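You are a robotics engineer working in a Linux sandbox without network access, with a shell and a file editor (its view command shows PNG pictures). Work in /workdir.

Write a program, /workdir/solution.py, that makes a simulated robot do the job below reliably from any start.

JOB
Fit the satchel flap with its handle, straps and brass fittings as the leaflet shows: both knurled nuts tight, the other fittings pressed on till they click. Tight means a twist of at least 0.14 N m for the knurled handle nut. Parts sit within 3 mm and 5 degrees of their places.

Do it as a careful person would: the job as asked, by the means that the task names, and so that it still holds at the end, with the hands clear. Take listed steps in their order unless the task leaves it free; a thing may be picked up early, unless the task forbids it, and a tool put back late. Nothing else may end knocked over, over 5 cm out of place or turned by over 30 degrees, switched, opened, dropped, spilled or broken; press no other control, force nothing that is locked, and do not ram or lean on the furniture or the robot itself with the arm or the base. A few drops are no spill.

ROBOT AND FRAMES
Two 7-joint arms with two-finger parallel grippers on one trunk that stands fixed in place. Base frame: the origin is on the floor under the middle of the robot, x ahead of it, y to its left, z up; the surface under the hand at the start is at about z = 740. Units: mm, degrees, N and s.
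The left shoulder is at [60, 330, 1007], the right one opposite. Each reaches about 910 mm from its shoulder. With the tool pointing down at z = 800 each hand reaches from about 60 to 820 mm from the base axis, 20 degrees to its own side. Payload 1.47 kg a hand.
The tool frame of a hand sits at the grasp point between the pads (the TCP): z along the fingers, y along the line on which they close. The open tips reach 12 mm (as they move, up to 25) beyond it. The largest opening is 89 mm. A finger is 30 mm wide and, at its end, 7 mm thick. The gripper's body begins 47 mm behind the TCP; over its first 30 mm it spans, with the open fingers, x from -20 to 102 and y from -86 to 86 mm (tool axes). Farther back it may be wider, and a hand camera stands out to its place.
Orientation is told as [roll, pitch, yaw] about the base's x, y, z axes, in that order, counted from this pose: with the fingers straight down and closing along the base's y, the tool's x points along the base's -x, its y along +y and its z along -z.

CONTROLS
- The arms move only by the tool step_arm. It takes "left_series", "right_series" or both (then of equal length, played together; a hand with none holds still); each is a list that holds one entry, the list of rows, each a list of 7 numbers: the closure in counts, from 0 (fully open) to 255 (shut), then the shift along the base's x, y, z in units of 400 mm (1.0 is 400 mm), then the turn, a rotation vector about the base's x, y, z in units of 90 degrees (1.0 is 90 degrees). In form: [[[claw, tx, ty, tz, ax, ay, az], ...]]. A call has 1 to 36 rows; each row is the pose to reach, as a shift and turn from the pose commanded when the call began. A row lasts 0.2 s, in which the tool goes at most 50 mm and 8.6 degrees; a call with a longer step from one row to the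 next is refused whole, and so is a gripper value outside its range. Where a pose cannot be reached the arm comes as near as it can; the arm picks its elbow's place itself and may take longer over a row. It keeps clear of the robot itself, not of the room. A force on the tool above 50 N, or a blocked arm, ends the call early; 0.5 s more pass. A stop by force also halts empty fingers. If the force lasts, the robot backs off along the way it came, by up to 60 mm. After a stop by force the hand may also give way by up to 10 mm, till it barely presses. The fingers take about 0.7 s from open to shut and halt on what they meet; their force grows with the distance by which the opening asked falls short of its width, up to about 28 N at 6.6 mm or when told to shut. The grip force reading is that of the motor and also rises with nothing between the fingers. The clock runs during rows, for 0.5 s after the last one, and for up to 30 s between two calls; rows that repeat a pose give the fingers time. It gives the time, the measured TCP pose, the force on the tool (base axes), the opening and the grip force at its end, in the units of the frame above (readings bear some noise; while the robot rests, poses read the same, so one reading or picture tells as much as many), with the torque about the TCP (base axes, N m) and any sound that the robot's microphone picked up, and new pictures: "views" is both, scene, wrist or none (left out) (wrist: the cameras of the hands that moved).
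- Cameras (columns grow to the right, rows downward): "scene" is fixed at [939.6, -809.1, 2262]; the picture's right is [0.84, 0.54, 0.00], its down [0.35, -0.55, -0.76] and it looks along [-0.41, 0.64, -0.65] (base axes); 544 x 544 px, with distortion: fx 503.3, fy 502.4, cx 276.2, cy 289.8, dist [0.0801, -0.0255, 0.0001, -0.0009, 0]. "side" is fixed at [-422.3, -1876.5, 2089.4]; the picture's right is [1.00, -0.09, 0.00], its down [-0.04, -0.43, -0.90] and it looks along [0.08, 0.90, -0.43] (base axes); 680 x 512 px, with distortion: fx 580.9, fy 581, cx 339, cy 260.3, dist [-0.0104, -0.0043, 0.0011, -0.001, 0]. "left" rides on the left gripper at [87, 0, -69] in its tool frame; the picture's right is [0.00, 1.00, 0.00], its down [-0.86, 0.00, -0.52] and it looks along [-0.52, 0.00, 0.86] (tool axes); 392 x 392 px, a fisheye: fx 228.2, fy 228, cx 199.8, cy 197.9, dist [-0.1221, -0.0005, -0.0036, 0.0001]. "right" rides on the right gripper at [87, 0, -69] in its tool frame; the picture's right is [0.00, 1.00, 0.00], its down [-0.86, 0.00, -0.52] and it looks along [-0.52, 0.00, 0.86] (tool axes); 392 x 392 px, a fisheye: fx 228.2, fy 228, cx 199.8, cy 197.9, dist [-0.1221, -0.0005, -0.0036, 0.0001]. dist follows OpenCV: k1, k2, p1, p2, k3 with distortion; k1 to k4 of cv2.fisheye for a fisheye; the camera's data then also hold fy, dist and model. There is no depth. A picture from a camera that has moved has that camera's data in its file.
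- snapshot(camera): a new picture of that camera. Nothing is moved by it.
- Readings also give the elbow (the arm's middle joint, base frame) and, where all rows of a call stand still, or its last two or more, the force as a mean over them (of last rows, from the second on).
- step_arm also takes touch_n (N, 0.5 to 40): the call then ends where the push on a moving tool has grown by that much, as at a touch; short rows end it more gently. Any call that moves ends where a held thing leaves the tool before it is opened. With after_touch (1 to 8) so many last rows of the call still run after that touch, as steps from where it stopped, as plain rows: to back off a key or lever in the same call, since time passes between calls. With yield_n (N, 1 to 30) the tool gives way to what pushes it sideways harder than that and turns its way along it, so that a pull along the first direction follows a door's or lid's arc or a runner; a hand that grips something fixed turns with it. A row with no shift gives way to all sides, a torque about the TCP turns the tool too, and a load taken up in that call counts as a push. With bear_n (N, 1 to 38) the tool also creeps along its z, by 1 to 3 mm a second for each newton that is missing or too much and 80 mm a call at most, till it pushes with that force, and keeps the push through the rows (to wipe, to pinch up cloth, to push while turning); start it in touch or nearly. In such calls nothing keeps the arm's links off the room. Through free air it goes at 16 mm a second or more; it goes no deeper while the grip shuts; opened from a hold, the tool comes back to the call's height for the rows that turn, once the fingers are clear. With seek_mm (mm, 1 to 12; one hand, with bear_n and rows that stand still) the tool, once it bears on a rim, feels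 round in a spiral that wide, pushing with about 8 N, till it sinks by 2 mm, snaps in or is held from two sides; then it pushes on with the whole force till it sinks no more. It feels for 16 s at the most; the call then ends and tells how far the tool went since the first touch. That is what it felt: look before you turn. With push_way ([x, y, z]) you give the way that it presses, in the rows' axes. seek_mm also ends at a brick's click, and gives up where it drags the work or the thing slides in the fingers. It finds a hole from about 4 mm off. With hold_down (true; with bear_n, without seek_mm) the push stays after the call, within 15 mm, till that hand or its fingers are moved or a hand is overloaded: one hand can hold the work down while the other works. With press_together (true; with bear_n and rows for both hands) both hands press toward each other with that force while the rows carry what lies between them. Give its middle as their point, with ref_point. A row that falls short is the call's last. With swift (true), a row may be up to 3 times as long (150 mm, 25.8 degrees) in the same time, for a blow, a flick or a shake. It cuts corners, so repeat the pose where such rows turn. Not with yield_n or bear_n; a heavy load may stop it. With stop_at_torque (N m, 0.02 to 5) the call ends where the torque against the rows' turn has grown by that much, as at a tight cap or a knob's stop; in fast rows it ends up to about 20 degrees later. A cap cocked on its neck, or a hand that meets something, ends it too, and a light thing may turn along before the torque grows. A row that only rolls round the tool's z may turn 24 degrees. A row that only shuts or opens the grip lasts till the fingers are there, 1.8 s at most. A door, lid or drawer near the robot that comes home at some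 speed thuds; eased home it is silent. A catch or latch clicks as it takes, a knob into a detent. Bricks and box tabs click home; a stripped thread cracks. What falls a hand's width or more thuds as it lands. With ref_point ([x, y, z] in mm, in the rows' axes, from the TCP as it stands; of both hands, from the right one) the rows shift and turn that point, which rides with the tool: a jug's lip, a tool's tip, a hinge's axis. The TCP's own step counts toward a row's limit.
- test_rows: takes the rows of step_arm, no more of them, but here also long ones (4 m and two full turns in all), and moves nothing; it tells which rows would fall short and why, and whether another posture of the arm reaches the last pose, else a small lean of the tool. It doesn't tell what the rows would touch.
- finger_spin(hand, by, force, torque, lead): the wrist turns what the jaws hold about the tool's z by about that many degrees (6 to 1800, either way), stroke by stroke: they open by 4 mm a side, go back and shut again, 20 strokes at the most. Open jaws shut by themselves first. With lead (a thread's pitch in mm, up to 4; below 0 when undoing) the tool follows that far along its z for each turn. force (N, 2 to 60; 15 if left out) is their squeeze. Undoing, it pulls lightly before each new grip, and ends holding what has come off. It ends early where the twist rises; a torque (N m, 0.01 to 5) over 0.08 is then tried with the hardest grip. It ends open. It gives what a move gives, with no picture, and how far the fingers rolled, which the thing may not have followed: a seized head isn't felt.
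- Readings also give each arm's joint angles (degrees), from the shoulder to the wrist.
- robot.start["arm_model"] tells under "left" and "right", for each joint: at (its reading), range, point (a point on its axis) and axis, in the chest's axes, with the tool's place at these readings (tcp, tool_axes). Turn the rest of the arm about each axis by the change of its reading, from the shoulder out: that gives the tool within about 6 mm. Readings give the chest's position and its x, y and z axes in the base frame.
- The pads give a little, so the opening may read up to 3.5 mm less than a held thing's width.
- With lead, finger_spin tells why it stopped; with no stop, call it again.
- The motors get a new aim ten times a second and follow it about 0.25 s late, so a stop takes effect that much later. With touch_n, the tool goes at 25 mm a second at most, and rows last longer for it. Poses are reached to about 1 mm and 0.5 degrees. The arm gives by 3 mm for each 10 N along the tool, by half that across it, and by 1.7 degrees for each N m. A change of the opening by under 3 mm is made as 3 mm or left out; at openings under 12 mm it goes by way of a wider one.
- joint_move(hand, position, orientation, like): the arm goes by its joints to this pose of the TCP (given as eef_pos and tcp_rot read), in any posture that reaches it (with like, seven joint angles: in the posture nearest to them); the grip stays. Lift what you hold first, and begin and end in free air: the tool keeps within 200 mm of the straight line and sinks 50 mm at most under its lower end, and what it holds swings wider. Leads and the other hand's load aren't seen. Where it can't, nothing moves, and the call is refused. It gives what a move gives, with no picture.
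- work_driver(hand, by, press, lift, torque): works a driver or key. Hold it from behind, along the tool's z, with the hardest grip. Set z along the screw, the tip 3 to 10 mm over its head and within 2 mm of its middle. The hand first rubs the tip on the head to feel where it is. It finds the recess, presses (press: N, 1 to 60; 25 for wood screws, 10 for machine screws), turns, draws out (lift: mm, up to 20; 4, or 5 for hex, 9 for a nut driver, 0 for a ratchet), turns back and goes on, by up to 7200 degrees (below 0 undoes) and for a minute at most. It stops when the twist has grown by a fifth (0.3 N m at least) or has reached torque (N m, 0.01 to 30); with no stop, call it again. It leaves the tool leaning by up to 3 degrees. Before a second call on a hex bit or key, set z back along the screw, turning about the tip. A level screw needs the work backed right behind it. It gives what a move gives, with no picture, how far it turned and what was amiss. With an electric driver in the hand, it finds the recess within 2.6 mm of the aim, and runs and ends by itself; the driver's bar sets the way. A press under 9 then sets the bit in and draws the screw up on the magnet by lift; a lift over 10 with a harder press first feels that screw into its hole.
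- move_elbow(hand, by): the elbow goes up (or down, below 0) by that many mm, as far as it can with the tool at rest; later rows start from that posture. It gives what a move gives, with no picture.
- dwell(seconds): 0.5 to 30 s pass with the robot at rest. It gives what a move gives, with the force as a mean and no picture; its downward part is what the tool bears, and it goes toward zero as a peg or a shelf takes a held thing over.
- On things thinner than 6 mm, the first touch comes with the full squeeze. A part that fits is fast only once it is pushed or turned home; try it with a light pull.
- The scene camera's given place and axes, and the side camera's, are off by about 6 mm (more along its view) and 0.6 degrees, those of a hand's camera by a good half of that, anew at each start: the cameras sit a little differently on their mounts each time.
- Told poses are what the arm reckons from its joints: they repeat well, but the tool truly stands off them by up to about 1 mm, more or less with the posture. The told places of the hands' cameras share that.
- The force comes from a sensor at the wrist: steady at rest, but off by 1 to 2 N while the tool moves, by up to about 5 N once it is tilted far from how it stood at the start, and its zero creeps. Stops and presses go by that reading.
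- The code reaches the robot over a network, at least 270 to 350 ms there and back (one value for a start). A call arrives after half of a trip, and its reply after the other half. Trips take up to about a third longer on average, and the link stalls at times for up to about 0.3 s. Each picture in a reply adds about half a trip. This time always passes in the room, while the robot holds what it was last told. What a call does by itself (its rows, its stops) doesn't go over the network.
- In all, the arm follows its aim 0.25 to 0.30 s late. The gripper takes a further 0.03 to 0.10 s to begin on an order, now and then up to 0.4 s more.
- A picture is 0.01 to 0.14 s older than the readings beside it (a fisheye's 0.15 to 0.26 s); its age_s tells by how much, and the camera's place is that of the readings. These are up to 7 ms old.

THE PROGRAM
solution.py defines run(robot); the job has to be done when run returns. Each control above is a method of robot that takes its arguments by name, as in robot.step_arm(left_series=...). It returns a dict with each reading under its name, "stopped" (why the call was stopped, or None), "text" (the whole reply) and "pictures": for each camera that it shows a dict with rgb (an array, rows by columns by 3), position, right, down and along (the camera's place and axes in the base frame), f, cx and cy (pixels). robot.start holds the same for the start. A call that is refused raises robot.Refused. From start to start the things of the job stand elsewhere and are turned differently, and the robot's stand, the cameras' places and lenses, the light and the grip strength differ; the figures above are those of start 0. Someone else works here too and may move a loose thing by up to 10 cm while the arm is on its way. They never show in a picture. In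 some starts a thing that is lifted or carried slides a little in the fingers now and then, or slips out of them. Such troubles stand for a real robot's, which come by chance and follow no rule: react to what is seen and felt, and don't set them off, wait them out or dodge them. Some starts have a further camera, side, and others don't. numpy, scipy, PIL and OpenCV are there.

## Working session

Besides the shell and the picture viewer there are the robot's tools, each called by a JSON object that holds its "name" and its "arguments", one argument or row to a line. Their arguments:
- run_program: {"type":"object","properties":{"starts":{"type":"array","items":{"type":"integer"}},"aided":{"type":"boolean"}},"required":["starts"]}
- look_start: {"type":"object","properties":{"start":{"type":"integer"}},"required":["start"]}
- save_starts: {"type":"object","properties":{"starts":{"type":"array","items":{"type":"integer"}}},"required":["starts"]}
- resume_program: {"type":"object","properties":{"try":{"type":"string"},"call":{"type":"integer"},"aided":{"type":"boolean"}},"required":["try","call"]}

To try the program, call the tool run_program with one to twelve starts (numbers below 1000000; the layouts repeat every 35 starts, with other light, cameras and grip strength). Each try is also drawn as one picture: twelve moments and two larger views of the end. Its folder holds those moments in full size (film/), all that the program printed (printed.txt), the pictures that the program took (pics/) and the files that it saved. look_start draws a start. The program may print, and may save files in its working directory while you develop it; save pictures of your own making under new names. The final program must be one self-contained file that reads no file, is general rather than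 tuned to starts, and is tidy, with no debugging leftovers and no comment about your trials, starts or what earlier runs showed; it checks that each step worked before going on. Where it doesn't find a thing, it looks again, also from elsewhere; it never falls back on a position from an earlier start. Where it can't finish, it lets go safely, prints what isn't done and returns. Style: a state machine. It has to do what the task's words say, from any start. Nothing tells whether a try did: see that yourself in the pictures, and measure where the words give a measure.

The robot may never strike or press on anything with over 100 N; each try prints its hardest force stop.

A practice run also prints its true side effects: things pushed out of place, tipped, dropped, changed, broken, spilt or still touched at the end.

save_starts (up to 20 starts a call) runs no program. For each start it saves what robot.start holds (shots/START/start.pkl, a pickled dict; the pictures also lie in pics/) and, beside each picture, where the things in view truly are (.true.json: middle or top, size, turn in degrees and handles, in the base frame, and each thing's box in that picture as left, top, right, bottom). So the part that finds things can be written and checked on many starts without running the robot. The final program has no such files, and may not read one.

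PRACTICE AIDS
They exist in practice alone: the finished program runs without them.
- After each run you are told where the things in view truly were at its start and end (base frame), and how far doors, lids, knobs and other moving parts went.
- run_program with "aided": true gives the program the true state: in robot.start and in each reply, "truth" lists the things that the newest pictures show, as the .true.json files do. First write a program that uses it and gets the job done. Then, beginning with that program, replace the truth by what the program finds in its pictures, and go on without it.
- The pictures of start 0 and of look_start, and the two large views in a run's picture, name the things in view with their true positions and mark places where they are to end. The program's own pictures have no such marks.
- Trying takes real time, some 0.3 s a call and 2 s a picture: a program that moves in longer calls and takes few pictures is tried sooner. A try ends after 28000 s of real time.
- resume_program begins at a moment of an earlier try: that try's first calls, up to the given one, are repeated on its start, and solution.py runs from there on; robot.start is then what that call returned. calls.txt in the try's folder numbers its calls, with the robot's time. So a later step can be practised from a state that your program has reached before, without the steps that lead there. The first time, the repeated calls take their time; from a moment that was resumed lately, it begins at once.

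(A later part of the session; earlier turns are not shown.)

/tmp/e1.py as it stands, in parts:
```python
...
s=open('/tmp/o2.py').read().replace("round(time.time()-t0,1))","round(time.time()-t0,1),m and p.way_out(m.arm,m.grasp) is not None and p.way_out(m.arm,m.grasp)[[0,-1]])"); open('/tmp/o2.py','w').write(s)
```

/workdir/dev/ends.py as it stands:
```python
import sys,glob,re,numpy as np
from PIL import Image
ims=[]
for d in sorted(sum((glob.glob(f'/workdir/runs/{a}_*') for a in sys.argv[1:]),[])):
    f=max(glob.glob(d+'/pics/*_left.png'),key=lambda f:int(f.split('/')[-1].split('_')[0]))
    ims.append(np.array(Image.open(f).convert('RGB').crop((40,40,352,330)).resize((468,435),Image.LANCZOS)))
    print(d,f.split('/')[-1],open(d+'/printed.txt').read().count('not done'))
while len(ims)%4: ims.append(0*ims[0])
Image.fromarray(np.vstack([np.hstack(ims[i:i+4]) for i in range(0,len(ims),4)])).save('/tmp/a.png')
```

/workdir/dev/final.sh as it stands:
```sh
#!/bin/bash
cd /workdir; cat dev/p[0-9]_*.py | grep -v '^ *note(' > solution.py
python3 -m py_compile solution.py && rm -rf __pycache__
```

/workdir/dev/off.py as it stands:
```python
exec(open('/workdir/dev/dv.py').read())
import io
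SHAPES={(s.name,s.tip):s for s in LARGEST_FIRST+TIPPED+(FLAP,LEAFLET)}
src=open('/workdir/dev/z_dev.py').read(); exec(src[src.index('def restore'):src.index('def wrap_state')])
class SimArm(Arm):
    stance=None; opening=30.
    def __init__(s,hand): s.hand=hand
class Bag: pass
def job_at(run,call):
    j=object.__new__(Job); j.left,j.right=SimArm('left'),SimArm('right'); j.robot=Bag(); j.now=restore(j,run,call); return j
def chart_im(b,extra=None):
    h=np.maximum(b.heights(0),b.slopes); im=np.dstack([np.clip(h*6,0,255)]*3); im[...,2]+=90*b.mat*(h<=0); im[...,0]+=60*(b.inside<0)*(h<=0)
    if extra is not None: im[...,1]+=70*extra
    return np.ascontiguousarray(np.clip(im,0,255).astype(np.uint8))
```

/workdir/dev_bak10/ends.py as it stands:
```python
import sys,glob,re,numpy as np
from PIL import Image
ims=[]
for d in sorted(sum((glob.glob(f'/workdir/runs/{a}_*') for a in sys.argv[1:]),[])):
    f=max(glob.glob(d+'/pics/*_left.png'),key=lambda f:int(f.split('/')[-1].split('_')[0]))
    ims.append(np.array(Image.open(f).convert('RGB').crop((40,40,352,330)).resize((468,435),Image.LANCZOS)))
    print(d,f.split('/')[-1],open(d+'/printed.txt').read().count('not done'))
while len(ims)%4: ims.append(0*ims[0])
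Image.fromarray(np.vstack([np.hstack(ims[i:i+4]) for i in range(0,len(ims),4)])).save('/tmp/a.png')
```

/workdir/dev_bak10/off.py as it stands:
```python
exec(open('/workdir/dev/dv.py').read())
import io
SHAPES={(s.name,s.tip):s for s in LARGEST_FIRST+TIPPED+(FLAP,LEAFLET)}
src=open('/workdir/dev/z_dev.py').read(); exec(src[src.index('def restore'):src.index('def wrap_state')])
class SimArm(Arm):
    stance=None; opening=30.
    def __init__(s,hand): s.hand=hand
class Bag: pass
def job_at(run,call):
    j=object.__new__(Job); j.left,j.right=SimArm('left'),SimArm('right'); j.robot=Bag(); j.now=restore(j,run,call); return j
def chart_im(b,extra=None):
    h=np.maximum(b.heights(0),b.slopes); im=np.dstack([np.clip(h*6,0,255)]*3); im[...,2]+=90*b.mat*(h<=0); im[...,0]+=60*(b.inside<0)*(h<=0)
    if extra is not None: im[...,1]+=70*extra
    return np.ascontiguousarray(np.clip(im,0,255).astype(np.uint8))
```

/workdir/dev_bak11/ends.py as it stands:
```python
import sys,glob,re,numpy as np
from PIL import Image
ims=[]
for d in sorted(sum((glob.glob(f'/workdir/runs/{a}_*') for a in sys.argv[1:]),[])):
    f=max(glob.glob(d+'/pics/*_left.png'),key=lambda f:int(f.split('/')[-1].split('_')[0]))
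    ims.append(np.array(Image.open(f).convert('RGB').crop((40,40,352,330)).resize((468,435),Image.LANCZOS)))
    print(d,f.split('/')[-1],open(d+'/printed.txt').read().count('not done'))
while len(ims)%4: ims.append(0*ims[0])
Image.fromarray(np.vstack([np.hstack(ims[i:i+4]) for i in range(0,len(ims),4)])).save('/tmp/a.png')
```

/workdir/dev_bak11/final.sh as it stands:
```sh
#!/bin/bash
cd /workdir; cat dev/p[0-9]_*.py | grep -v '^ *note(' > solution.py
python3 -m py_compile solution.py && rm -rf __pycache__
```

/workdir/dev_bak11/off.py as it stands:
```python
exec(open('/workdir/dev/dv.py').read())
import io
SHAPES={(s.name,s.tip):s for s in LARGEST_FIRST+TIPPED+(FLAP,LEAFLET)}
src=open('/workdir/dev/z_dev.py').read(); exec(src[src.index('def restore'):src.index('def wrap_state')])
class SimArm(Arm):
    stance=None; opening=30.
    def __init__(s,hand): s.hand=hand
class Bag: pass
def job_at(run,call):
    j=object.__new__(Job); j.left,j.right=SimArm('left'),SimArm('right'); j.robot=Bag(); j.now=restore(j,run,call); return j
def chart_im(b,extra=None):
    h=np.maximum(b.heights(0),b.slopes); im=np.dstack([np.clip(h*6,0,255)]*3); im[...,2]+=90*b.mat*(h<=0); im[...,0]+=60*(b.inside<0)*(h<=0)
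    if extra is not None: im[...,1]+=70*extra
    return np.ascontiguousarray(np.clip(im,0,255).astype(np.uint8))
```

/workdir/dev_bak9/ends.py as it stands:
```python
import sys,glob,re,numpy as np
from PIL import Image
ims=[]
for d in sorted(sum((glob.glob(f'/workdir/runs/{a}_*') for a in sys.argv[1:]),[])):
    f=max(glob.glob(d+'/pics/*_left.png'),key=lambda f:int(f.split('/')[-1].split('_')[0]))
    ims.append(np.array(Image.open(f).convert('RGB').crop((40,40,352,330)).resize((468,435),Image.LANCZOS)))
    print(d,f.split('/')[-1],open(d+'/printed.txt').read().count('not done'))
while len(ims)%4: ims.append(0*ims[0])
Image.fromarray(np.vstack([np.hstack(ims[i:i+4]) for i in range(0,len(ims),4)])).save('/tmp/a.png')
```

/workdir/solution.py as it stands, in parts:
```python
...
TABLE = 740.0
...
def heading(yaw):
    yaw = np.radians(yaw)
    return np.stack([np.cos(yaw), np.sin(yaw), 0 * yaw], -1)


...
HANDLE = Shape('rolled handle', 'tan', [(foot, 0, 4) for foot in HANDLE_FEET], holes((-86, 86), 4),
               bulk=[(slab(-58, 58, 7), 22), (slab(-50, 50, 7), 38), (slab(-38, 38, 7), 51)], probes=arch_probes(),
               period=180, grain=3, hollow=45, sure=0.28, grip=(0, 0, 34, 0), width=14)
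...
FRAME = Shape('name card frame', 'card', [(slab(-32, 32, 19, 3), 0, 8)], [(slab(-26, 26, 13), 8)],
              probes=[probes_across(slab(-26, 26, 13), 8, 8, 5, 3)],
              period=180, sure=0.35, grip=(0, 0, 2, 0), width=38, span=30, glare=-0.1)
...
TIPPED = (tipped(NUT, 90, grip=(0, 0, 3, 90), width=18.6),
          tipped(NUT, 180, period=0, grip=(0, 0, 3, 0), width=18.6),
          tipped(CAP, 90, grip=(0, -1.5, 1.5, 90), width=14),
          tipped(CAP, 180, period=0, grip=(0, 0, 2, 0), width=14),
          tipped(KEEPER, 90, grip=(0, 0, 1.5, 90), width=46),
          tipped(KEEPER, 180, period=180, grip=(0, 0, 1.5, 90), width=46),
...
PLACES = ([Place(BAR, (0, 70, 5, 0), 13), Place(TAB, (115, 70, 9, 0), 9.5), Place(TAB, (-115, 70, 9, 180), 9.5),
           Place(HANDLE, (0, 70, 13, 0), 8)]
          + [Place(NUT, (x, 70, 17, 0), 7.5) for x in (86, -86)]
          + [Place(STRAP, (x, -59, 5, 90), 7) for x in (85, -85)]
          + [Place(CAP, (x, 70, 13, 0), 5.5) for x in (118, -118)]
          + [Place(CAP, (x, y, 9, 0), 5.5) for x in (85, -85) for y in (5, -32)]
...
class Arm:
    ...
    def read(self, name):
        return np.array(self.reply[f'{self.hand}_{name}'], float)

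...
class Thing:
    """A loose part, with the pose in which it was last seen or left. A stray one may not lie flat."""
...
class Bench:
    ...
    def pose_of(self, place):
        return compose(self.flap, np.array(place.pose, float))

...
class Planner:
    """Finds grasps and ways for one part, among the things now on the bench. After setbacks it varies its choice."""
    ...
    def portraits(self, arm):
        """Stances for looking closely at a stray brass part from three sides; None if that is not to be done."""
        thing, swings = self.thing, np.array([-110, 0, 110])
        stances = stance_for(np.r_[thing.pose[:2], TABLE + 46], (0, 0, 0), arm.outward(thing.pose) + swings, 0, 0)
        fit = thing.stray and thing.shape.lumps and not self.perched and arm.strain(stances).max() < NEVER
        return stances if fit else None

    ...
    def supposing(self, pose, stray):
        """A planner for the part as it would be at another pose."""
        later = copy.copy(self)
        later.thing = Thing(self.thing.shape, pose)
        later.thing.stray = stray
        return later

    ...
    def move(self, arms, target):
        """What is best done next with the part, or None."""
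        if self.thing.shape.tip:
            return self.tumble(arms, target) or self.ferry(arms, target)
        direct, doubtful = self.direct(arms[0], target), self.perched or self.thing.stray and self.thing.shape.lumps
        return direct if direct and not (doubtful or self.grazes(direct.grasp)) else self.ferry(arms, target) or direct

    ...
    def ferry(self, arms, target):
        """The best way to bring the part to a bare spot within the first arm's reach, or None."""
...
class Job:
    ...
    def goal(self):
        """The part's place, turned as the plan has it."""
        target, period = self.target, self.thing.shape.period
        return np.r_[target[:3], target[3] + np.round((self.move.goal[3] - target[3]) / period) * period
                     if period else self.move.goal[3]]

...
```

View /tmp/a.png

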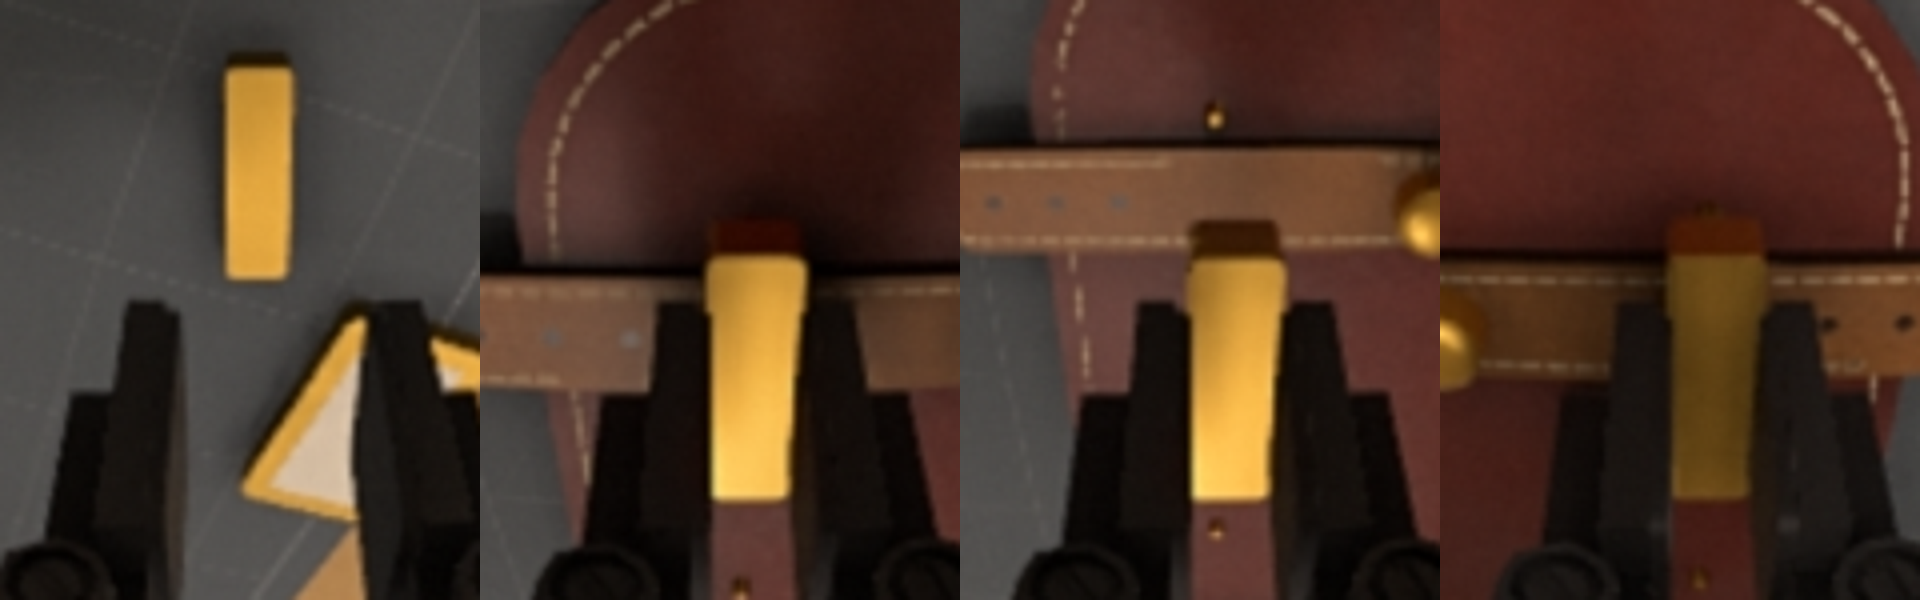

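```bash
cd /workdir; cat > /tmp/k3.py <<'E'
exec(open('/workdir/dev/off.py').read())
j=job_at('065_start61',414); b=j.bench; th=j.thing; rng=np.random.default_rng(0)
fr=[t for t in b.loose if t.shape is FRAME][0]; target=j.target; print(fr.pose, th.pose)
bad=0
for k in range(10):
    a=rng.uniform(0,360); th.pose=np.r_[fr.pose[:3]+rng.uniform(45,70)*heading(a),rng.uniform(0,360)]; th.stray=True
    pl=Planner(b,th,1); t=time.time(); m=pl.ferry((j.left,j.right),target)
    if m is None: print('none'); continue
    ok=[pl.supposing(m.goal+np.r_[rng.uniform(-2,2,2),0,0],True).portraits(j.left) is not None for _ in range(20)]
    print(th.pose.round(),m.arm.hand,m.goal.round(),np.mean(ok),round(time.time()-t,1))
j=job_at('065_start61',414); b=j.bench
th=Thing([s for s in TIPPED if s.upright is HANDLE][0],np.r_[b.flap[:2]-(200,0),TABLE,90]); th.stray=True; b.loose.append(th)
print(Planner(b,th,1).move((j.left,j.right),b.pose_of([p for p in PLACES if p.shape is HANDLE][0])))
E
python3 /tmp/k3.py; dev/final.sh; awk 'length>120' solution.py; cp solution.py dev/final_v4.txt; diff dev/final_v3.txt dev/final_v4.txt; grep -n -i '#.*\(start\|trial\|run\)\|""".*\(start\|trial\|run\)' solution.py
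```

```text
[583.03 -82.19 740.    53.23] [583.49 102.44 740.    80.  ]
[ 549. -121.  740.   15.] left [497. -80. 740.   0.] 1.0 0.7
[554. -36. 740. 320.] left [525. -52. 740.  20.] 1.0 0.6
[ 567. -148.  740.   41.] left [511. -66. 740.   0.] 1.0 0.6
[569. -24. 740. 199.] left [511. -66. 740. 220.] 1.0 0.6
[563. -37. 740. 317.] left [525. -52. 740.  20.] 1.0 0.6
[530. -41. 740. 170.] left [511. -38. 740. 180.] 1.0 0.7
[ 566. -145.  740.  288.] left [511. -66. 740.   0.] 1.0 0.6
[ 543. -105.  740.  256.] left [497. -66. 740. 300.] 1.0 0.7
[ 547. -112.  740.   89.] left [497. -80. 740. 180.] 1.0 0.6
[519. -69. 740. 245.] left [511. -52. 740. 300.] 1.0 0.6
Move(cost=np.float64(15.617439616735494), arm=<__main__.SimArm object at 0x7f197b13f4d0>, grasp=Grasp(side=np.int64(0), pitch=0, shift=np.float64(-2.5), roll=0.0, wider=0.0, snug=0), goal=array([413.22, 382.17, 740.  , 280.  ]), ferry=Grasp(side=np.int64(0), pitch=0, shift=np.float64(-2.5), roll=0.0, wider=0.0, snug=0))
1320,1321c1320,1322
<         stood_up = shape.upright is HANDLE and leaving != grasp
<         footprint = carry(shape.grip, underside(HANDLE, 2)) if stood_up else np.vstack([underside(shape), fingers])
---
>         footprint = np.vstack([underside(shape, 8 if self.thing.stray and shape.lumps else 0), fingers])
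>         if shape.upright is HANDLE and leaving != grasp:
>             footprint = carry(shape.grip, underside(HANDLE, 2))
1485c1486
<         return Planner(self.bench, self.thing, self.setbacks)
---
>         return Planner(self.bench, self.thing, self.setbacks + self.ferries // 4)
673:    """The flap's pose from its stitch line, starting from one that is off by about doubt (x, y, yaw).
1360:        """The widest run of facings, from high to low, through which the fingers can turn a nut."""
1837:        """Runs the nut down, stroke by stroke, and tightens it slowly once it binds."""
```

{"name": "run_program", "arguments": {
  "starts": [4036,4038,4040,4042,4044,4057,4028,4037]
}}

```text
start 4036: the program ran to its end; ended at 1111 s after 488 calls; force stops 0; side effects: none; picture: runs/069_start4036/film.png
truly, at the start (base frame, mm): satchel flap middle [713.0, 347.0, 753.0], turned -91.0 degrees; handle bar middle [718.0, 584.0, 756.0], turned 15.0 degrees; pointed strap middle [703.0, 643.0, 756.0], turned -75.0 degrees; pointed strap middle [687.0, 701.0, 756.0], turned -75.0 degrees; ring tab middle [694.0, 118.0, 758.0], turned -35.0 degrees; ring tab middle [659.0, 69.0, 758.0], turned -35.0 degrees; rolled handle middle [550.0, 423.0, 765.0], turned -87.0 degrees; knurled handle nut middle [433.0, 388.0, 748.0], turned 128.0 degrees; strap keeper middle [831.0, 160.0, 744.0], turned -60.0 degrees; knurled handle nut middle [726.0, -93.0, 748.0], turned -67.0 degrees; strap keeper middle [633.0, -44.0, 744.0], turned 64.0 degrees; rivet cap middle [481.0, -20.0, 745.0], turned 65.0 degrees; rivet cap middle [504.0, 378.0, 745.0], turned -106.0 degrees; rivet cap middle [479.0, 316.0, 745.0], turned 123.0 degrees; rivet cap middle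 [473.0, 272.0, 745.0], turned 123.0 degrees; rivet cap middle [653.0, -98.0, 745.0], turned -112.0 degrees
truly, at the end (base frame, mm): satchel flap middle [677.0, 345.0, 753.0], turned -92.0 degrees; handle bar middle [747.0, 342.0, 747.0], turned 88.0 degrees; pointed strap middle [616.0, 261.0, 747.0], turned -91.0 degrees; pointed strap middle [621.0, 430.0, 747.0], turned -91.0 degrees; ring tab middle [751.0, 457.0, 753.0], turned 89.0 degrees; ring tab middle [744.0, 229.0, 753.0], turned -91.0 degrees; rolled handle middle [747.0, 343.0, 778.0], turned -92.0 degrees; knurled handle nut middle [745.0, 256.0, 765.0], turned 180.0 degrees; strap keeper middle [608.0, 432.0, 750.0], turned 88.0 degrees; knurled handle nut middle [750.0, 428.0, 765.0], turned 165.0 degrees; strap keeper middle [603.0, 262.0, 750.0], turned 88.0 degrees; rivet cap middle [643.0, 261.0, 754.0], turned 110.0 degrees; rivet cap middle [680.0, 259.0, 754.0], turned -110.0 degrees; rivet cap middle [751.0, 460.0, 758.0], turned -71.0 degrees; rivet cap middle [744.0, 225.0, 758.0], turned 119.0 degrees; rivet cap middle [648.0, 430.0, 754.0], turned 59.0 degrees

start 4038: the program ran to its end; ended at 1375 s after 610 calls; force stops 0; side effects: none; picture: runs/069_start4038/film.png
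truly, at the start (base frame, mm): satchel flap middle [641.0, 277.0, 753.0], turned -78.0 degrees; handle bar middle [719.0, 486.0, 756.0], turned 0.0 degrees; pointed strap middle [720.0, 546.0, 756.0], turned -90.0 degrees; pointed strap middle [719.0, 606.0, 756.0], turned -90.0 degrees; ring tab middle [701.0, 64.0, 758.0], turned 5.0 degrees; ring tab middle [706.0, 4.0, 758.0], turned 5.0 degrees; rolled handle middle [433.0, 325.0, 765.0], turned -114.0 degrees; knurled handle nut middle [470.0, -28.0, 748.0], turned -35.0 degrees; strap keeper middle [453.0, 104.0, 744.0], turned -86.0 degrees; knurled handle nut middle [732.0, -73.0, 748.0], turned -151.0 degrees; strap keeper middle [561.0, 53.0, 744.0], turned 177.0 degrees; rivet cap middle [579.0, -40.0, 745.0], turned -75.0 degrees; rivet cap middle [585.0, 88.0, 745.0], turned -96.0 degrees; rivet cap middle [460.0, 159.0, 745.0], turned -60.0 degrees; rivet cap middle [548.0, -90.0, 745.0], turned 106.0 degrees; oval turn lock middle [653.0, -127.0, 749.0], turned 133.0 degrees
truly, at the end (base frame, mm): satchel flap middle [642.0, 278.0, 753.0], turned -81.0 degrees; handle bar middle [711.0, 289.0, 747.0], turned -80.0 degrees; pointed strap middle [598.0, 184.0, 747.0], turned -80.0 degrees; pointed strap middle [571.0, 351.0, 747.0], turned -80.0 degrees; ring tab middle [730.0, 176.0, 753.0], turned -80.0 degrees; ring tab middle [693.0, 402.0, 753.0], turned 100.0 degrees; rolled handle middle [711.0, 290.0, 778.0], turned 99.0 degrees; knurled handle nut middle [725.0, 204.0, 765.0], turned 70.0 degrees; strap keeper middle [585.0, 182.0, 750.0], turned -80.0 degrees; knurled handle nut middle [697.0, 374.0, 765.0], turned -132.0 degrees; strap keeper middle [557.0, 350.0, 750.0], turned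 100.0 degrees; rivet cap middle [661.0, 195.0, 754.0], turned -51.0 degrees; rivet cap middle [692.0, 406.0, 758.0], turned 2.0 degrees; rivet cap middle [597.0, 356.0, 754.0], turned 126.0 degrees; rivet cap middle [730.0, 173.0, 758.0], turned 173.0 degrees; rivet cap middle [633.0, 362.0, 754.0], turned -137.0 degrees
align: the part slipped out of the fingers
align: the part slipped out of the fingers
align: the part slipped out of the fingers
align: the rivet cap has slid in the fingers
verify: the rivet cap does not sit at its place

start 4040: the program ran to its end; ended at 1362 s after 594 calls; force stops 0; side effects: none; picture: runs/069_start4040/film.png
truly, at the start (base frame, mm): satchel flap middle [643.0, 236.0, 753.0], turned -92.0 degrees; handle bar middle [536.0, 440.0, 756.0], turned 0.0 degrees; pointed strap middle [537.0, 500.0, 756.0], turned -90.0 degrees; pointed strap middle [536.0, 560.0, 756.0], turned -90.0 degrees; ring tab middle [685.0, -41.0, 758.0], turned -20.0 degrees; ring tab middle [664.0, -97.0, 758.0], turned -20.0 degrees; rolled handle middle [477.0, 291.0, 765.0], turned -90.0 degrees; knurled handle nut middle [578.0, 53.0, 748.0], turned 110.0 degrees; strap keeper middle [453.0, 126.0, 744.0], turned -69.0 degrees; knurled handle nut middle [496.0, 25.0, 748.0], turned 24.0 degrees; strap keeper middle [759.0, 32.0, 744.0], turned 81.0 degrees; rivet cap middle [534.0, -230.0, 745.0], turned 109.0 degrees; rivet cap middle [489.0, 61.0, 745.0], turned 10.0 degrees; rivet cap middle [757.0, -162.0, 745.0], turned 146.0 degrees; rivet cap middle [412.0, 146.0, 745.0], turned -109.0 degrees; rivet cap middle [449.0, 28.0, 745.0], turned 46.0 degrees
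truly, at the end (base frame, mm): satchel flap middle [644.0, 238.0, 753.0], turned -96.0 degrees; handle bar middle [714.0, 231.0, 747.0], turned -96.0 degrees; pointed strap middle [577.0, 160.0, 747.0], turned -96.0 degrees; pointed strap middle [594.0, 328.0, 747.0], turned -95.0 degrees; ring tab middle [703.0, 118.0, 753.0], turned -96.0 degrees; ring tab middle [726.0, 345.0, 753.0], turned 84.0 degrees; rolled handle middle [714.0, 232.0, 778.0], turned -96.0 degrees; knurled handle nut middle [722.0, 317.0, 765.0], turned -152.0 degrees; strap keeper middle [564.0, 161.0, 749.0], turned -95.0 degrees; knurled handle nut middle [705.0, 146.0, 765.0], turned 138.0 degrees; strap keeper middle [581.0, 330.0, 750.0], turned 85.0 degrees; rivet cap middle [604.0, 157.0, 754.0], turned 150.0 degrees; rivet cap middle [641.0, 153.0, 754.0], turned 19.0 degrees; rivet cap middle [657.0, 322.0, 754.0], turned -64.0 degrees; rivet cap middle [702.0, 114.0, 758.0], turned -72.0 degrees; rivet cap middle [725.0, 349.0, 758.0], turned 114.0 degrees
align: the part slipped out of the fingers
pick: the fingers did not close on the rivet cap
seat: the strap keeper does not go on its posts
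align: the part slipped out of the fingers

start 4042: the program ran to its end; ended at 1148 s after 498 calls; force stops 0; side effects: none; picture: runs/069_start4042/film.png
truly, at the start (base frame, mm): satchel flap middle [649.0, 210.0, 753.0], turned -89.0 degrees; handle bar middle [570.0, 446.0, 756.0], turned 14.0 degrees; pointed strap middle [556.0, 504.0, 756.0], turned -76.0 degrees; pointed strap middle [542.0, 563.0, 756.0], turned -76.0 degrees; ring tab middle [685.0, -3.0, 758.0], turned 14.0 degrees; ring tab middle [700.0, -61.0, 758.0], turned 14.0 degrees; rolled handle middle [436.0, 172.0, 765.0], turned 78.0 degrees; knurled handle nut middle [415.0, -99.0, 748.0], turned 153.0 degrees; strap keeper middle [486.0, -92.0, 744.0], turned 129.0 degrees; knurled handle nut middle [772.0, -182.0, 748.0], turned -156.0 degrees; strap keeper middle [530.0, 25.0, 744.0], turned 1.0 degrees; rivet cap middle [510.0, 271.0, 745.0], turned -43.0 degrees; rivet cap middle [811.0, -149.0, 745.0], turned -161.0 degrees; rivet cap middle [497.0, 74.0, 745.0], turned -136.0 degrees; oval turn lock middle [651.0, -235.0, 749.0], turned -70.0 degrees; name card frame middle [560.0, -110.0, 744.0], turned 156.0 degrees
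truly, at the end (base frame, mm): satchel flap middle [649.0, 210.0, 753.0], turned -90.0 degrees; handle bar middle [719.0, 210.0, 747.0], turned -90.0 degrees; pointed strap middle [591.0, 124.0, 747.0], turned -90.0 degrees; pointed strap middle [590.0, 293.0, 747.0], turned -89.0 degrees; ring tab middle [719.0, 96.0, 753.0], turned -90.0 degrees; ring tab middle [719.0, 324.0, 753.0], turned 90.0 degrees; rolled handle middle [719.0, 210.0, 778.0], turned 90.0 degrees; knurled handle nut middle [719.0, 124.0, 765.0], turned -111.0 degrees; strap keeper middle [576.0, 294.0, 750.0], turned 90.0 degrees; knurled handle nut middle [718.0, 296.0, 765.0], turned -58.0 degrees; strap keeper middle [577.0, 124.0, 750.0], turned -90.0 degrees; rivet cap middle [719.0, 92.0, 758.0], turned -25.0 degrees; rivet cap middle [616.0, 294.0, 754.0], turned 135.0 degrees; rivet cap middle [654.0, 125.0, 754.0], turned 145.0 degrees; rivet cap middle [653.0, 295.0, 754.0], turned -129.0 degrees; rivet cap middle [718.0, 328.0, 758.0], turned 43.0 degrees

start 4044: the program ran to its end; ended at 1175 s after 498 calls; force stops 0; side effects: none; picture: runs/069_start4044/film.png
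truly, at the start (base frame, mm): satchel flap middle [598.0, 273.0, 753.0], turned -97.0 degrees; handle bar middle [606.0, 520.0, 756.0], turned 1.0 degrees; pointed strap middle [605.0, 580.0, 756.0], turned -89.0 degrees; pointed strap middle [604.0, 640.0, 756.0], turned -89.0 degrees; ring tab middle [677.0, 41.0, 758.0], turned 10.0 degrees; ring tab middle [687.0, -18.0, 758.0], turned 10.0 degrees; rolled handle middle [406.0, 412.0, 765.0], turned -71.0 degrees; knurled handle nut middle [388.0, -158.0, 748.0], turned -92.0 degrees; strap keeper middle [589.0, 31.0, 744.0], turned 58.0 degrees; knurled handle nut middle [382.0, 69.0, 748.0], turned -107.0 degrees; strap keeper middle [762.0, -86.0, 744.0], turned 77.0 degrees; rivet cap middle [634.0, 91.0, 745.0], turned -101.0 degrees; rivet cap middle [421.0, 218.0, 745.0], turned 62.0 degrees; rivet cap middle [369.0, 236.0, 745.0], turned -26.0 degrees; rivet cap middle [480.0, -23.0, 745.0], turned 77.0 degrees; rivet cap middle [609.0, -95.0, 745.0], turned 75.0 degrees
truly, at the end (base frame, mm): satchel flap middle [598.0, 273.0, 753.0], turned -98.0 degrees; handle bar middle [668.0, 263.0, 747.0], turned 82.0 degrees; pointed strap middle [528.0, 197.0, 747.0], turned -98.0 degrees; pointed strap middle [552.0, 364.0, 747.0], turned -97.0 degrees; ring tab middle [651.0, 150.0, 753.0], turned -98.0 degrees; ring tab middle [684.0, 375.0, 753.0], turned 82.0 degrees; rolled handle middle [668.0, 263.0, 778.0], turned 82.0 degrees; knurled handle nut middle [679.0, 348.0, 765.0], turned 44.0 degrees; strap keeper middle [515.0, 198.0, 750.0], turned -97.0 degrees; knurled handle nut middle [656.0, 178.0, 765.0], turned -5.0 degrees; strap keeper middle [538.0, 367.0, 750.0], turned 82.0 degrees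; rivet cap middle [615.0, 356.0, 754.0], turned 59.0 degrees; rivet cap middle [684.0, 380.0, 758.0], turned -112.0 degrees; rivet cap middle [652.0, 146.0, 758.0], turned 159.0 degrees; rivet cap middle [555.0, 193.0, 754.0], turned 95.0 degrees; rivet cap middle [578.0, 361.0, 754.0], turned 121.0 degrees
pick: the fingers did not close on the strap keeper
align: the part slipped out of the fingers

start 4057: the program ran to its end; ended at 1102 s after 489 calls; force stops 0; side effects: none; picture: runs/069_start4057/film.png
truly, at the start (base frame, mm): satchel flap middle [630.0, 253.0, 753.0], turned -89.0 degrees; handle bar middle [609.0, 513.0, 756.0], turned 0.0 degrees; pointed strap middle [610.0, 573.0, 756.0], turned -90.0 degrees; pointed strap middle [611.0, 633.0, 756.0], turned -90.0 degrees; ring tab middle [697.0, 49.0, 758.0], turned 0.0 degrees; ring tab middle [697.0, -11.0, 758.0], turned 0.0 degrees; rolled handle middle [466.0, 380.0, 765.0], turned 92.0 degrees; knurled handle nut middle [482.0, 174.0, 748.0], turned -49.0 degrees; strap keeper middle [628.0, -76.0, 744.0], turned -30.0 degrees; knurled handle nut middle [850.0, -171.0, 748.0], turned -74.0 degrees; strap keeper middle [565.0, 33.0, 744.0], turned -140.0 degrees; rivet cap middle [485.0, 38.0, 745.0], turned -165.0 degrees; rivet cap middle [488.0, 109.0, 745.0], turned -7.0 degrees; rivet cap middle [513.0, -79.0, 745.0], turned 120.0 degrees; oval turn lock middle [513.0, -28.0, 749.0], turned -100.0 degrees; name card frame middle [532.0, -140.0, 744.0], turned -31.0 degrees
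truly, at the end (base frame, mm): satchel flap middle [630.0, 253.0, 753.0], turned -89.0 degrees; handle bar middle [700.0, 253.0, 747.0], turned -90.0 degrees; pointed strap middle [572.0, 167.0, 747.0], turned -89.0 degrees; pointed strap middle [570.0, 337.0, 747.0], turned -89.0 degrees; ring tab middle [700.0, 139.0, 753.0], turned -90.0 degrees; ring tab middle [699.0, 368.0, 753.0], turned 91.0 degrees; rolled handle middle [699.0, 254.0, 778.0], turned -89.0 degrees; knurled handle nut middle [701.0, 168.0, 765.0], turned 26.0 degrees; strap keeper middle [557.0, 337.0, 750.0], turned -89.0 degrees; knurled handle nut middle [699.0, 340.0, 765.0], turned 15.0 degrees; strap keeper middle [559.0, 167.0, 750.0], turned 91.0 degrees; rivet cap middle [597.0, 338.0, 754.0], turned 126.0 degrees; rivet cap middle [699.0, 372.0, 758.0], turned -89.0 degrees; rivet cap middle [701.0, 136.0, 758.0], turned -123.0 degrees; rivet cap middle [634.0, 338.0, 754.0], turned -136.0 degrees; rivet cap middle [636.0, 168.0, 754.0], turned -177.0 degrees
align: the part slipped out of the fingers

start 4028: the program ran to its end; ended at 1092 s after 472 calls; force stops 0; side effects: none; picture: runs/069_start4028/film.png
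truly, at the start (base frame, mm): satchel flap middle [662.0, 236.0, 753.0], turned -93.0 degrees; handle bar middle [622.0, 484.0, 756.0], turned 0.0 degrees; pointed strap middle [623.0, 544.0, 756.0], turned -90.0 degrees; pointed strap middle [623.0, 604.0, 756.0], turned -90.0 degrees; ring tab middle [669.0, -18.0, 758.0], turned 3.0 degrees; ring tab middle [672.0, -77.0, 758.0], turned 3.0 degrees; rolled handle middle [462.0, 349.0, 765.0], turned 63.0 degrees; knurled handle nut middle [699.0, 52.0, 748.0], turned 127.0 degrees; strap keeper middle [695.0, -142.0, 744.0], turned 132.0 degrees; knurled handle nut middle [485.0, -160.0, 748.0], turned -30.0 degrees; strap keeper middle [549.0, -144.0, 744.0], turned 63.0 degrees; rivet cap middle [639.0, -183.0, 745.0], turned -155.0 degrees; rivet cap middle [609.0, 56.0, 745.0], turned -134.0 degrees; rivet cap middle [507.0, 144.0, 745.0], turned 8.0 degrees; rivet cap middle [533.0, -55.0, 745.0], turned 157.0 degrees; rivet cap middle [470.0, -86.0, 745.0], turned -42.0 degrees
truly, at the end (base frame, mm): satchel flap middle [665.0, 236.0, 753.0], turned -96.0 degrees; handle bar middle [735.0, 229.0, 747.0], turned -96.0 degrees; pointed strap middle [597.0, 158.0, 747.0], turned -95.0 degrees; pointed strap middle [615.0, 326.0, 747.0], turned -95.0 degrees; ring tab middle [723.0, 115.0, 753.0], turned -96.0 degrees; ring tab middle [746.0, 342.0, 753.0], turned 85.0 degrees; rolled handle middle [734.0, 230.0, 778.0], turned -96.0 degrees; knurled handle nut middle [743.0, 315.0, 765.0], turned -60.0 degrees; strap keeper middle [602.0, 328.0, 750.0], turned -96.0 degrees; knurled handle nut middle [726.0, 144.0, 765.0], turned 70.0 degrees; strap keeper middle [584.0, 159.0, 750.0], turned 84.0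 degrees; rivet cap middle [641.0, 324.0, 754.0], turned -162.0 degrees; rivet cap middle [678.0, 320.0, 754.0], turned -113.0 degrees; rivet cap middle [722.0, 112.0, 758.0], turned 17.0 degrees; rivet cap middle [624.0, 155.0, 754.0], turned -178.0 degrees; rivet cap middle [661.0, 151.0, 754.0], turned -17.0 degrees

start 4037: the program ran to its end; ended at 1436 s after 616 calls; force stops 0; side effects: none; picture: runs/069_start4037/film.png
truly, at the start (base frame, mm): satchel flap middle [545.0, 197.0, 753.0], turned -99.0 degrees; handle bar middle [438.0, 435.0, 756.0], turned 15.0 degrees; pointed strap middle [424.0, 493.0, 756.0], turned -75.0 degrees; pointed strap middle [408.0, 551.0, 756.0], turned -75.0 degrees; ring tab middle [614.0, -20.0, 758.0], turned 0.0 degrees; ring tab middle [614.0, -80.0, 758.0], turned 0.0 degrees; rolled handle middle [355.0, 164.0, 765.0], turned 112.0 degrees; knurled handle nut middle [370.0, -82.0, 748.0], turned -47.0 degrees; strap keeper middle [410.0, -220.0, 744.0], turned -11.0 degrees; knurled handle nut middle [479.0, -149.0, 748.0], turned 27.0 degrees; strap keeper middle [489.0, -211.0, 744.0], turned -134.0 degrees; rivet cap middle [461.0, -78.0, 745.0], turned 46.0 degrees; rivet cap middle [369.0, -28.0, 745.0], turned -158.0 degrees; rivet cap middle [521.0, -65.0, 745.0], turned -104.0 degrees; rivet cap middle [507.0, -18.0, 745.0], turned -134.0 degrees; rivet cap middle [683.0, -71.0, 745.0], turned -116.0 degrees
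truly, at the end (base frame, mm): satchel flap middle [545.0, 205.0, 753.0], turned -104.0 degrees; handle bar middle [613.0, 188.0, 747.0], turned -104.0 degrees; pointed strap middle [467.0, 137.0, 747.0], turned -104.0 degrees; pointed strap middle [509.0, 301.0, 747.0], turned -104.0 degrees; ring tab middle [584.0, 78.0, 753.0], turned -104.0 degrees; ring tab middle [642.0, 299.0, 753.0], turned 76.0 degrees; rolled handle middle [612.0, 189.0, 778.0], turned 75.0 degrees; knurled handle nut middle [591.0, 105.0, 765.0], turned 60.0 degrees; strap keeper middle [454.0, 141.0, 750.0], turned -105.0 degrees; knurled handle nut middle [634.0, 271.0, 765.0], turned 135.0 degrees; strap keeper middle [496.0, 306.0, 750.0], turned 75.0 degrees; rivet cap middle [493.0, 131.0, 754.0], turned 62.0 degrees; rivet cap middle [583.0, 74.0, 758.0], turned 87.0 degrees; rivet cap middle [571.0, 286.0, 754.0], turned -81.0 degrees; rivet cap middle [528.0, 122.0, 754.0], turned -118.0 degrees; rivet cap middle [535.0, 296.0, 754.0], turned -36.0 degrees
pick: the fingers did not close on the rivet cap
align: the part slipped out of the fingers
align: the part slipped out of the fingers
seat: the strap keeper does not go on its posts
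set_down: the part slipped out of the fingers
```

```bash
cd /workdir; python3 dev/ends.py 069
```

```text
/workdir/runs/069_start4028 524_left.png 0
/workdir/runs/069_start4036 540_left.png 0
/workdir/runs/069_start4037 670_left.png 0
/workdir/runs/069_start4038 665_left.png 0
/workdir/runs/069_start4040 649_left.png 0
/workdir/runs/069_start4042 549_left.png 0
/workdir/runs/069_start4044 549_left.png 0
/workdir/runs/069_start4057 539_left.png 0
```

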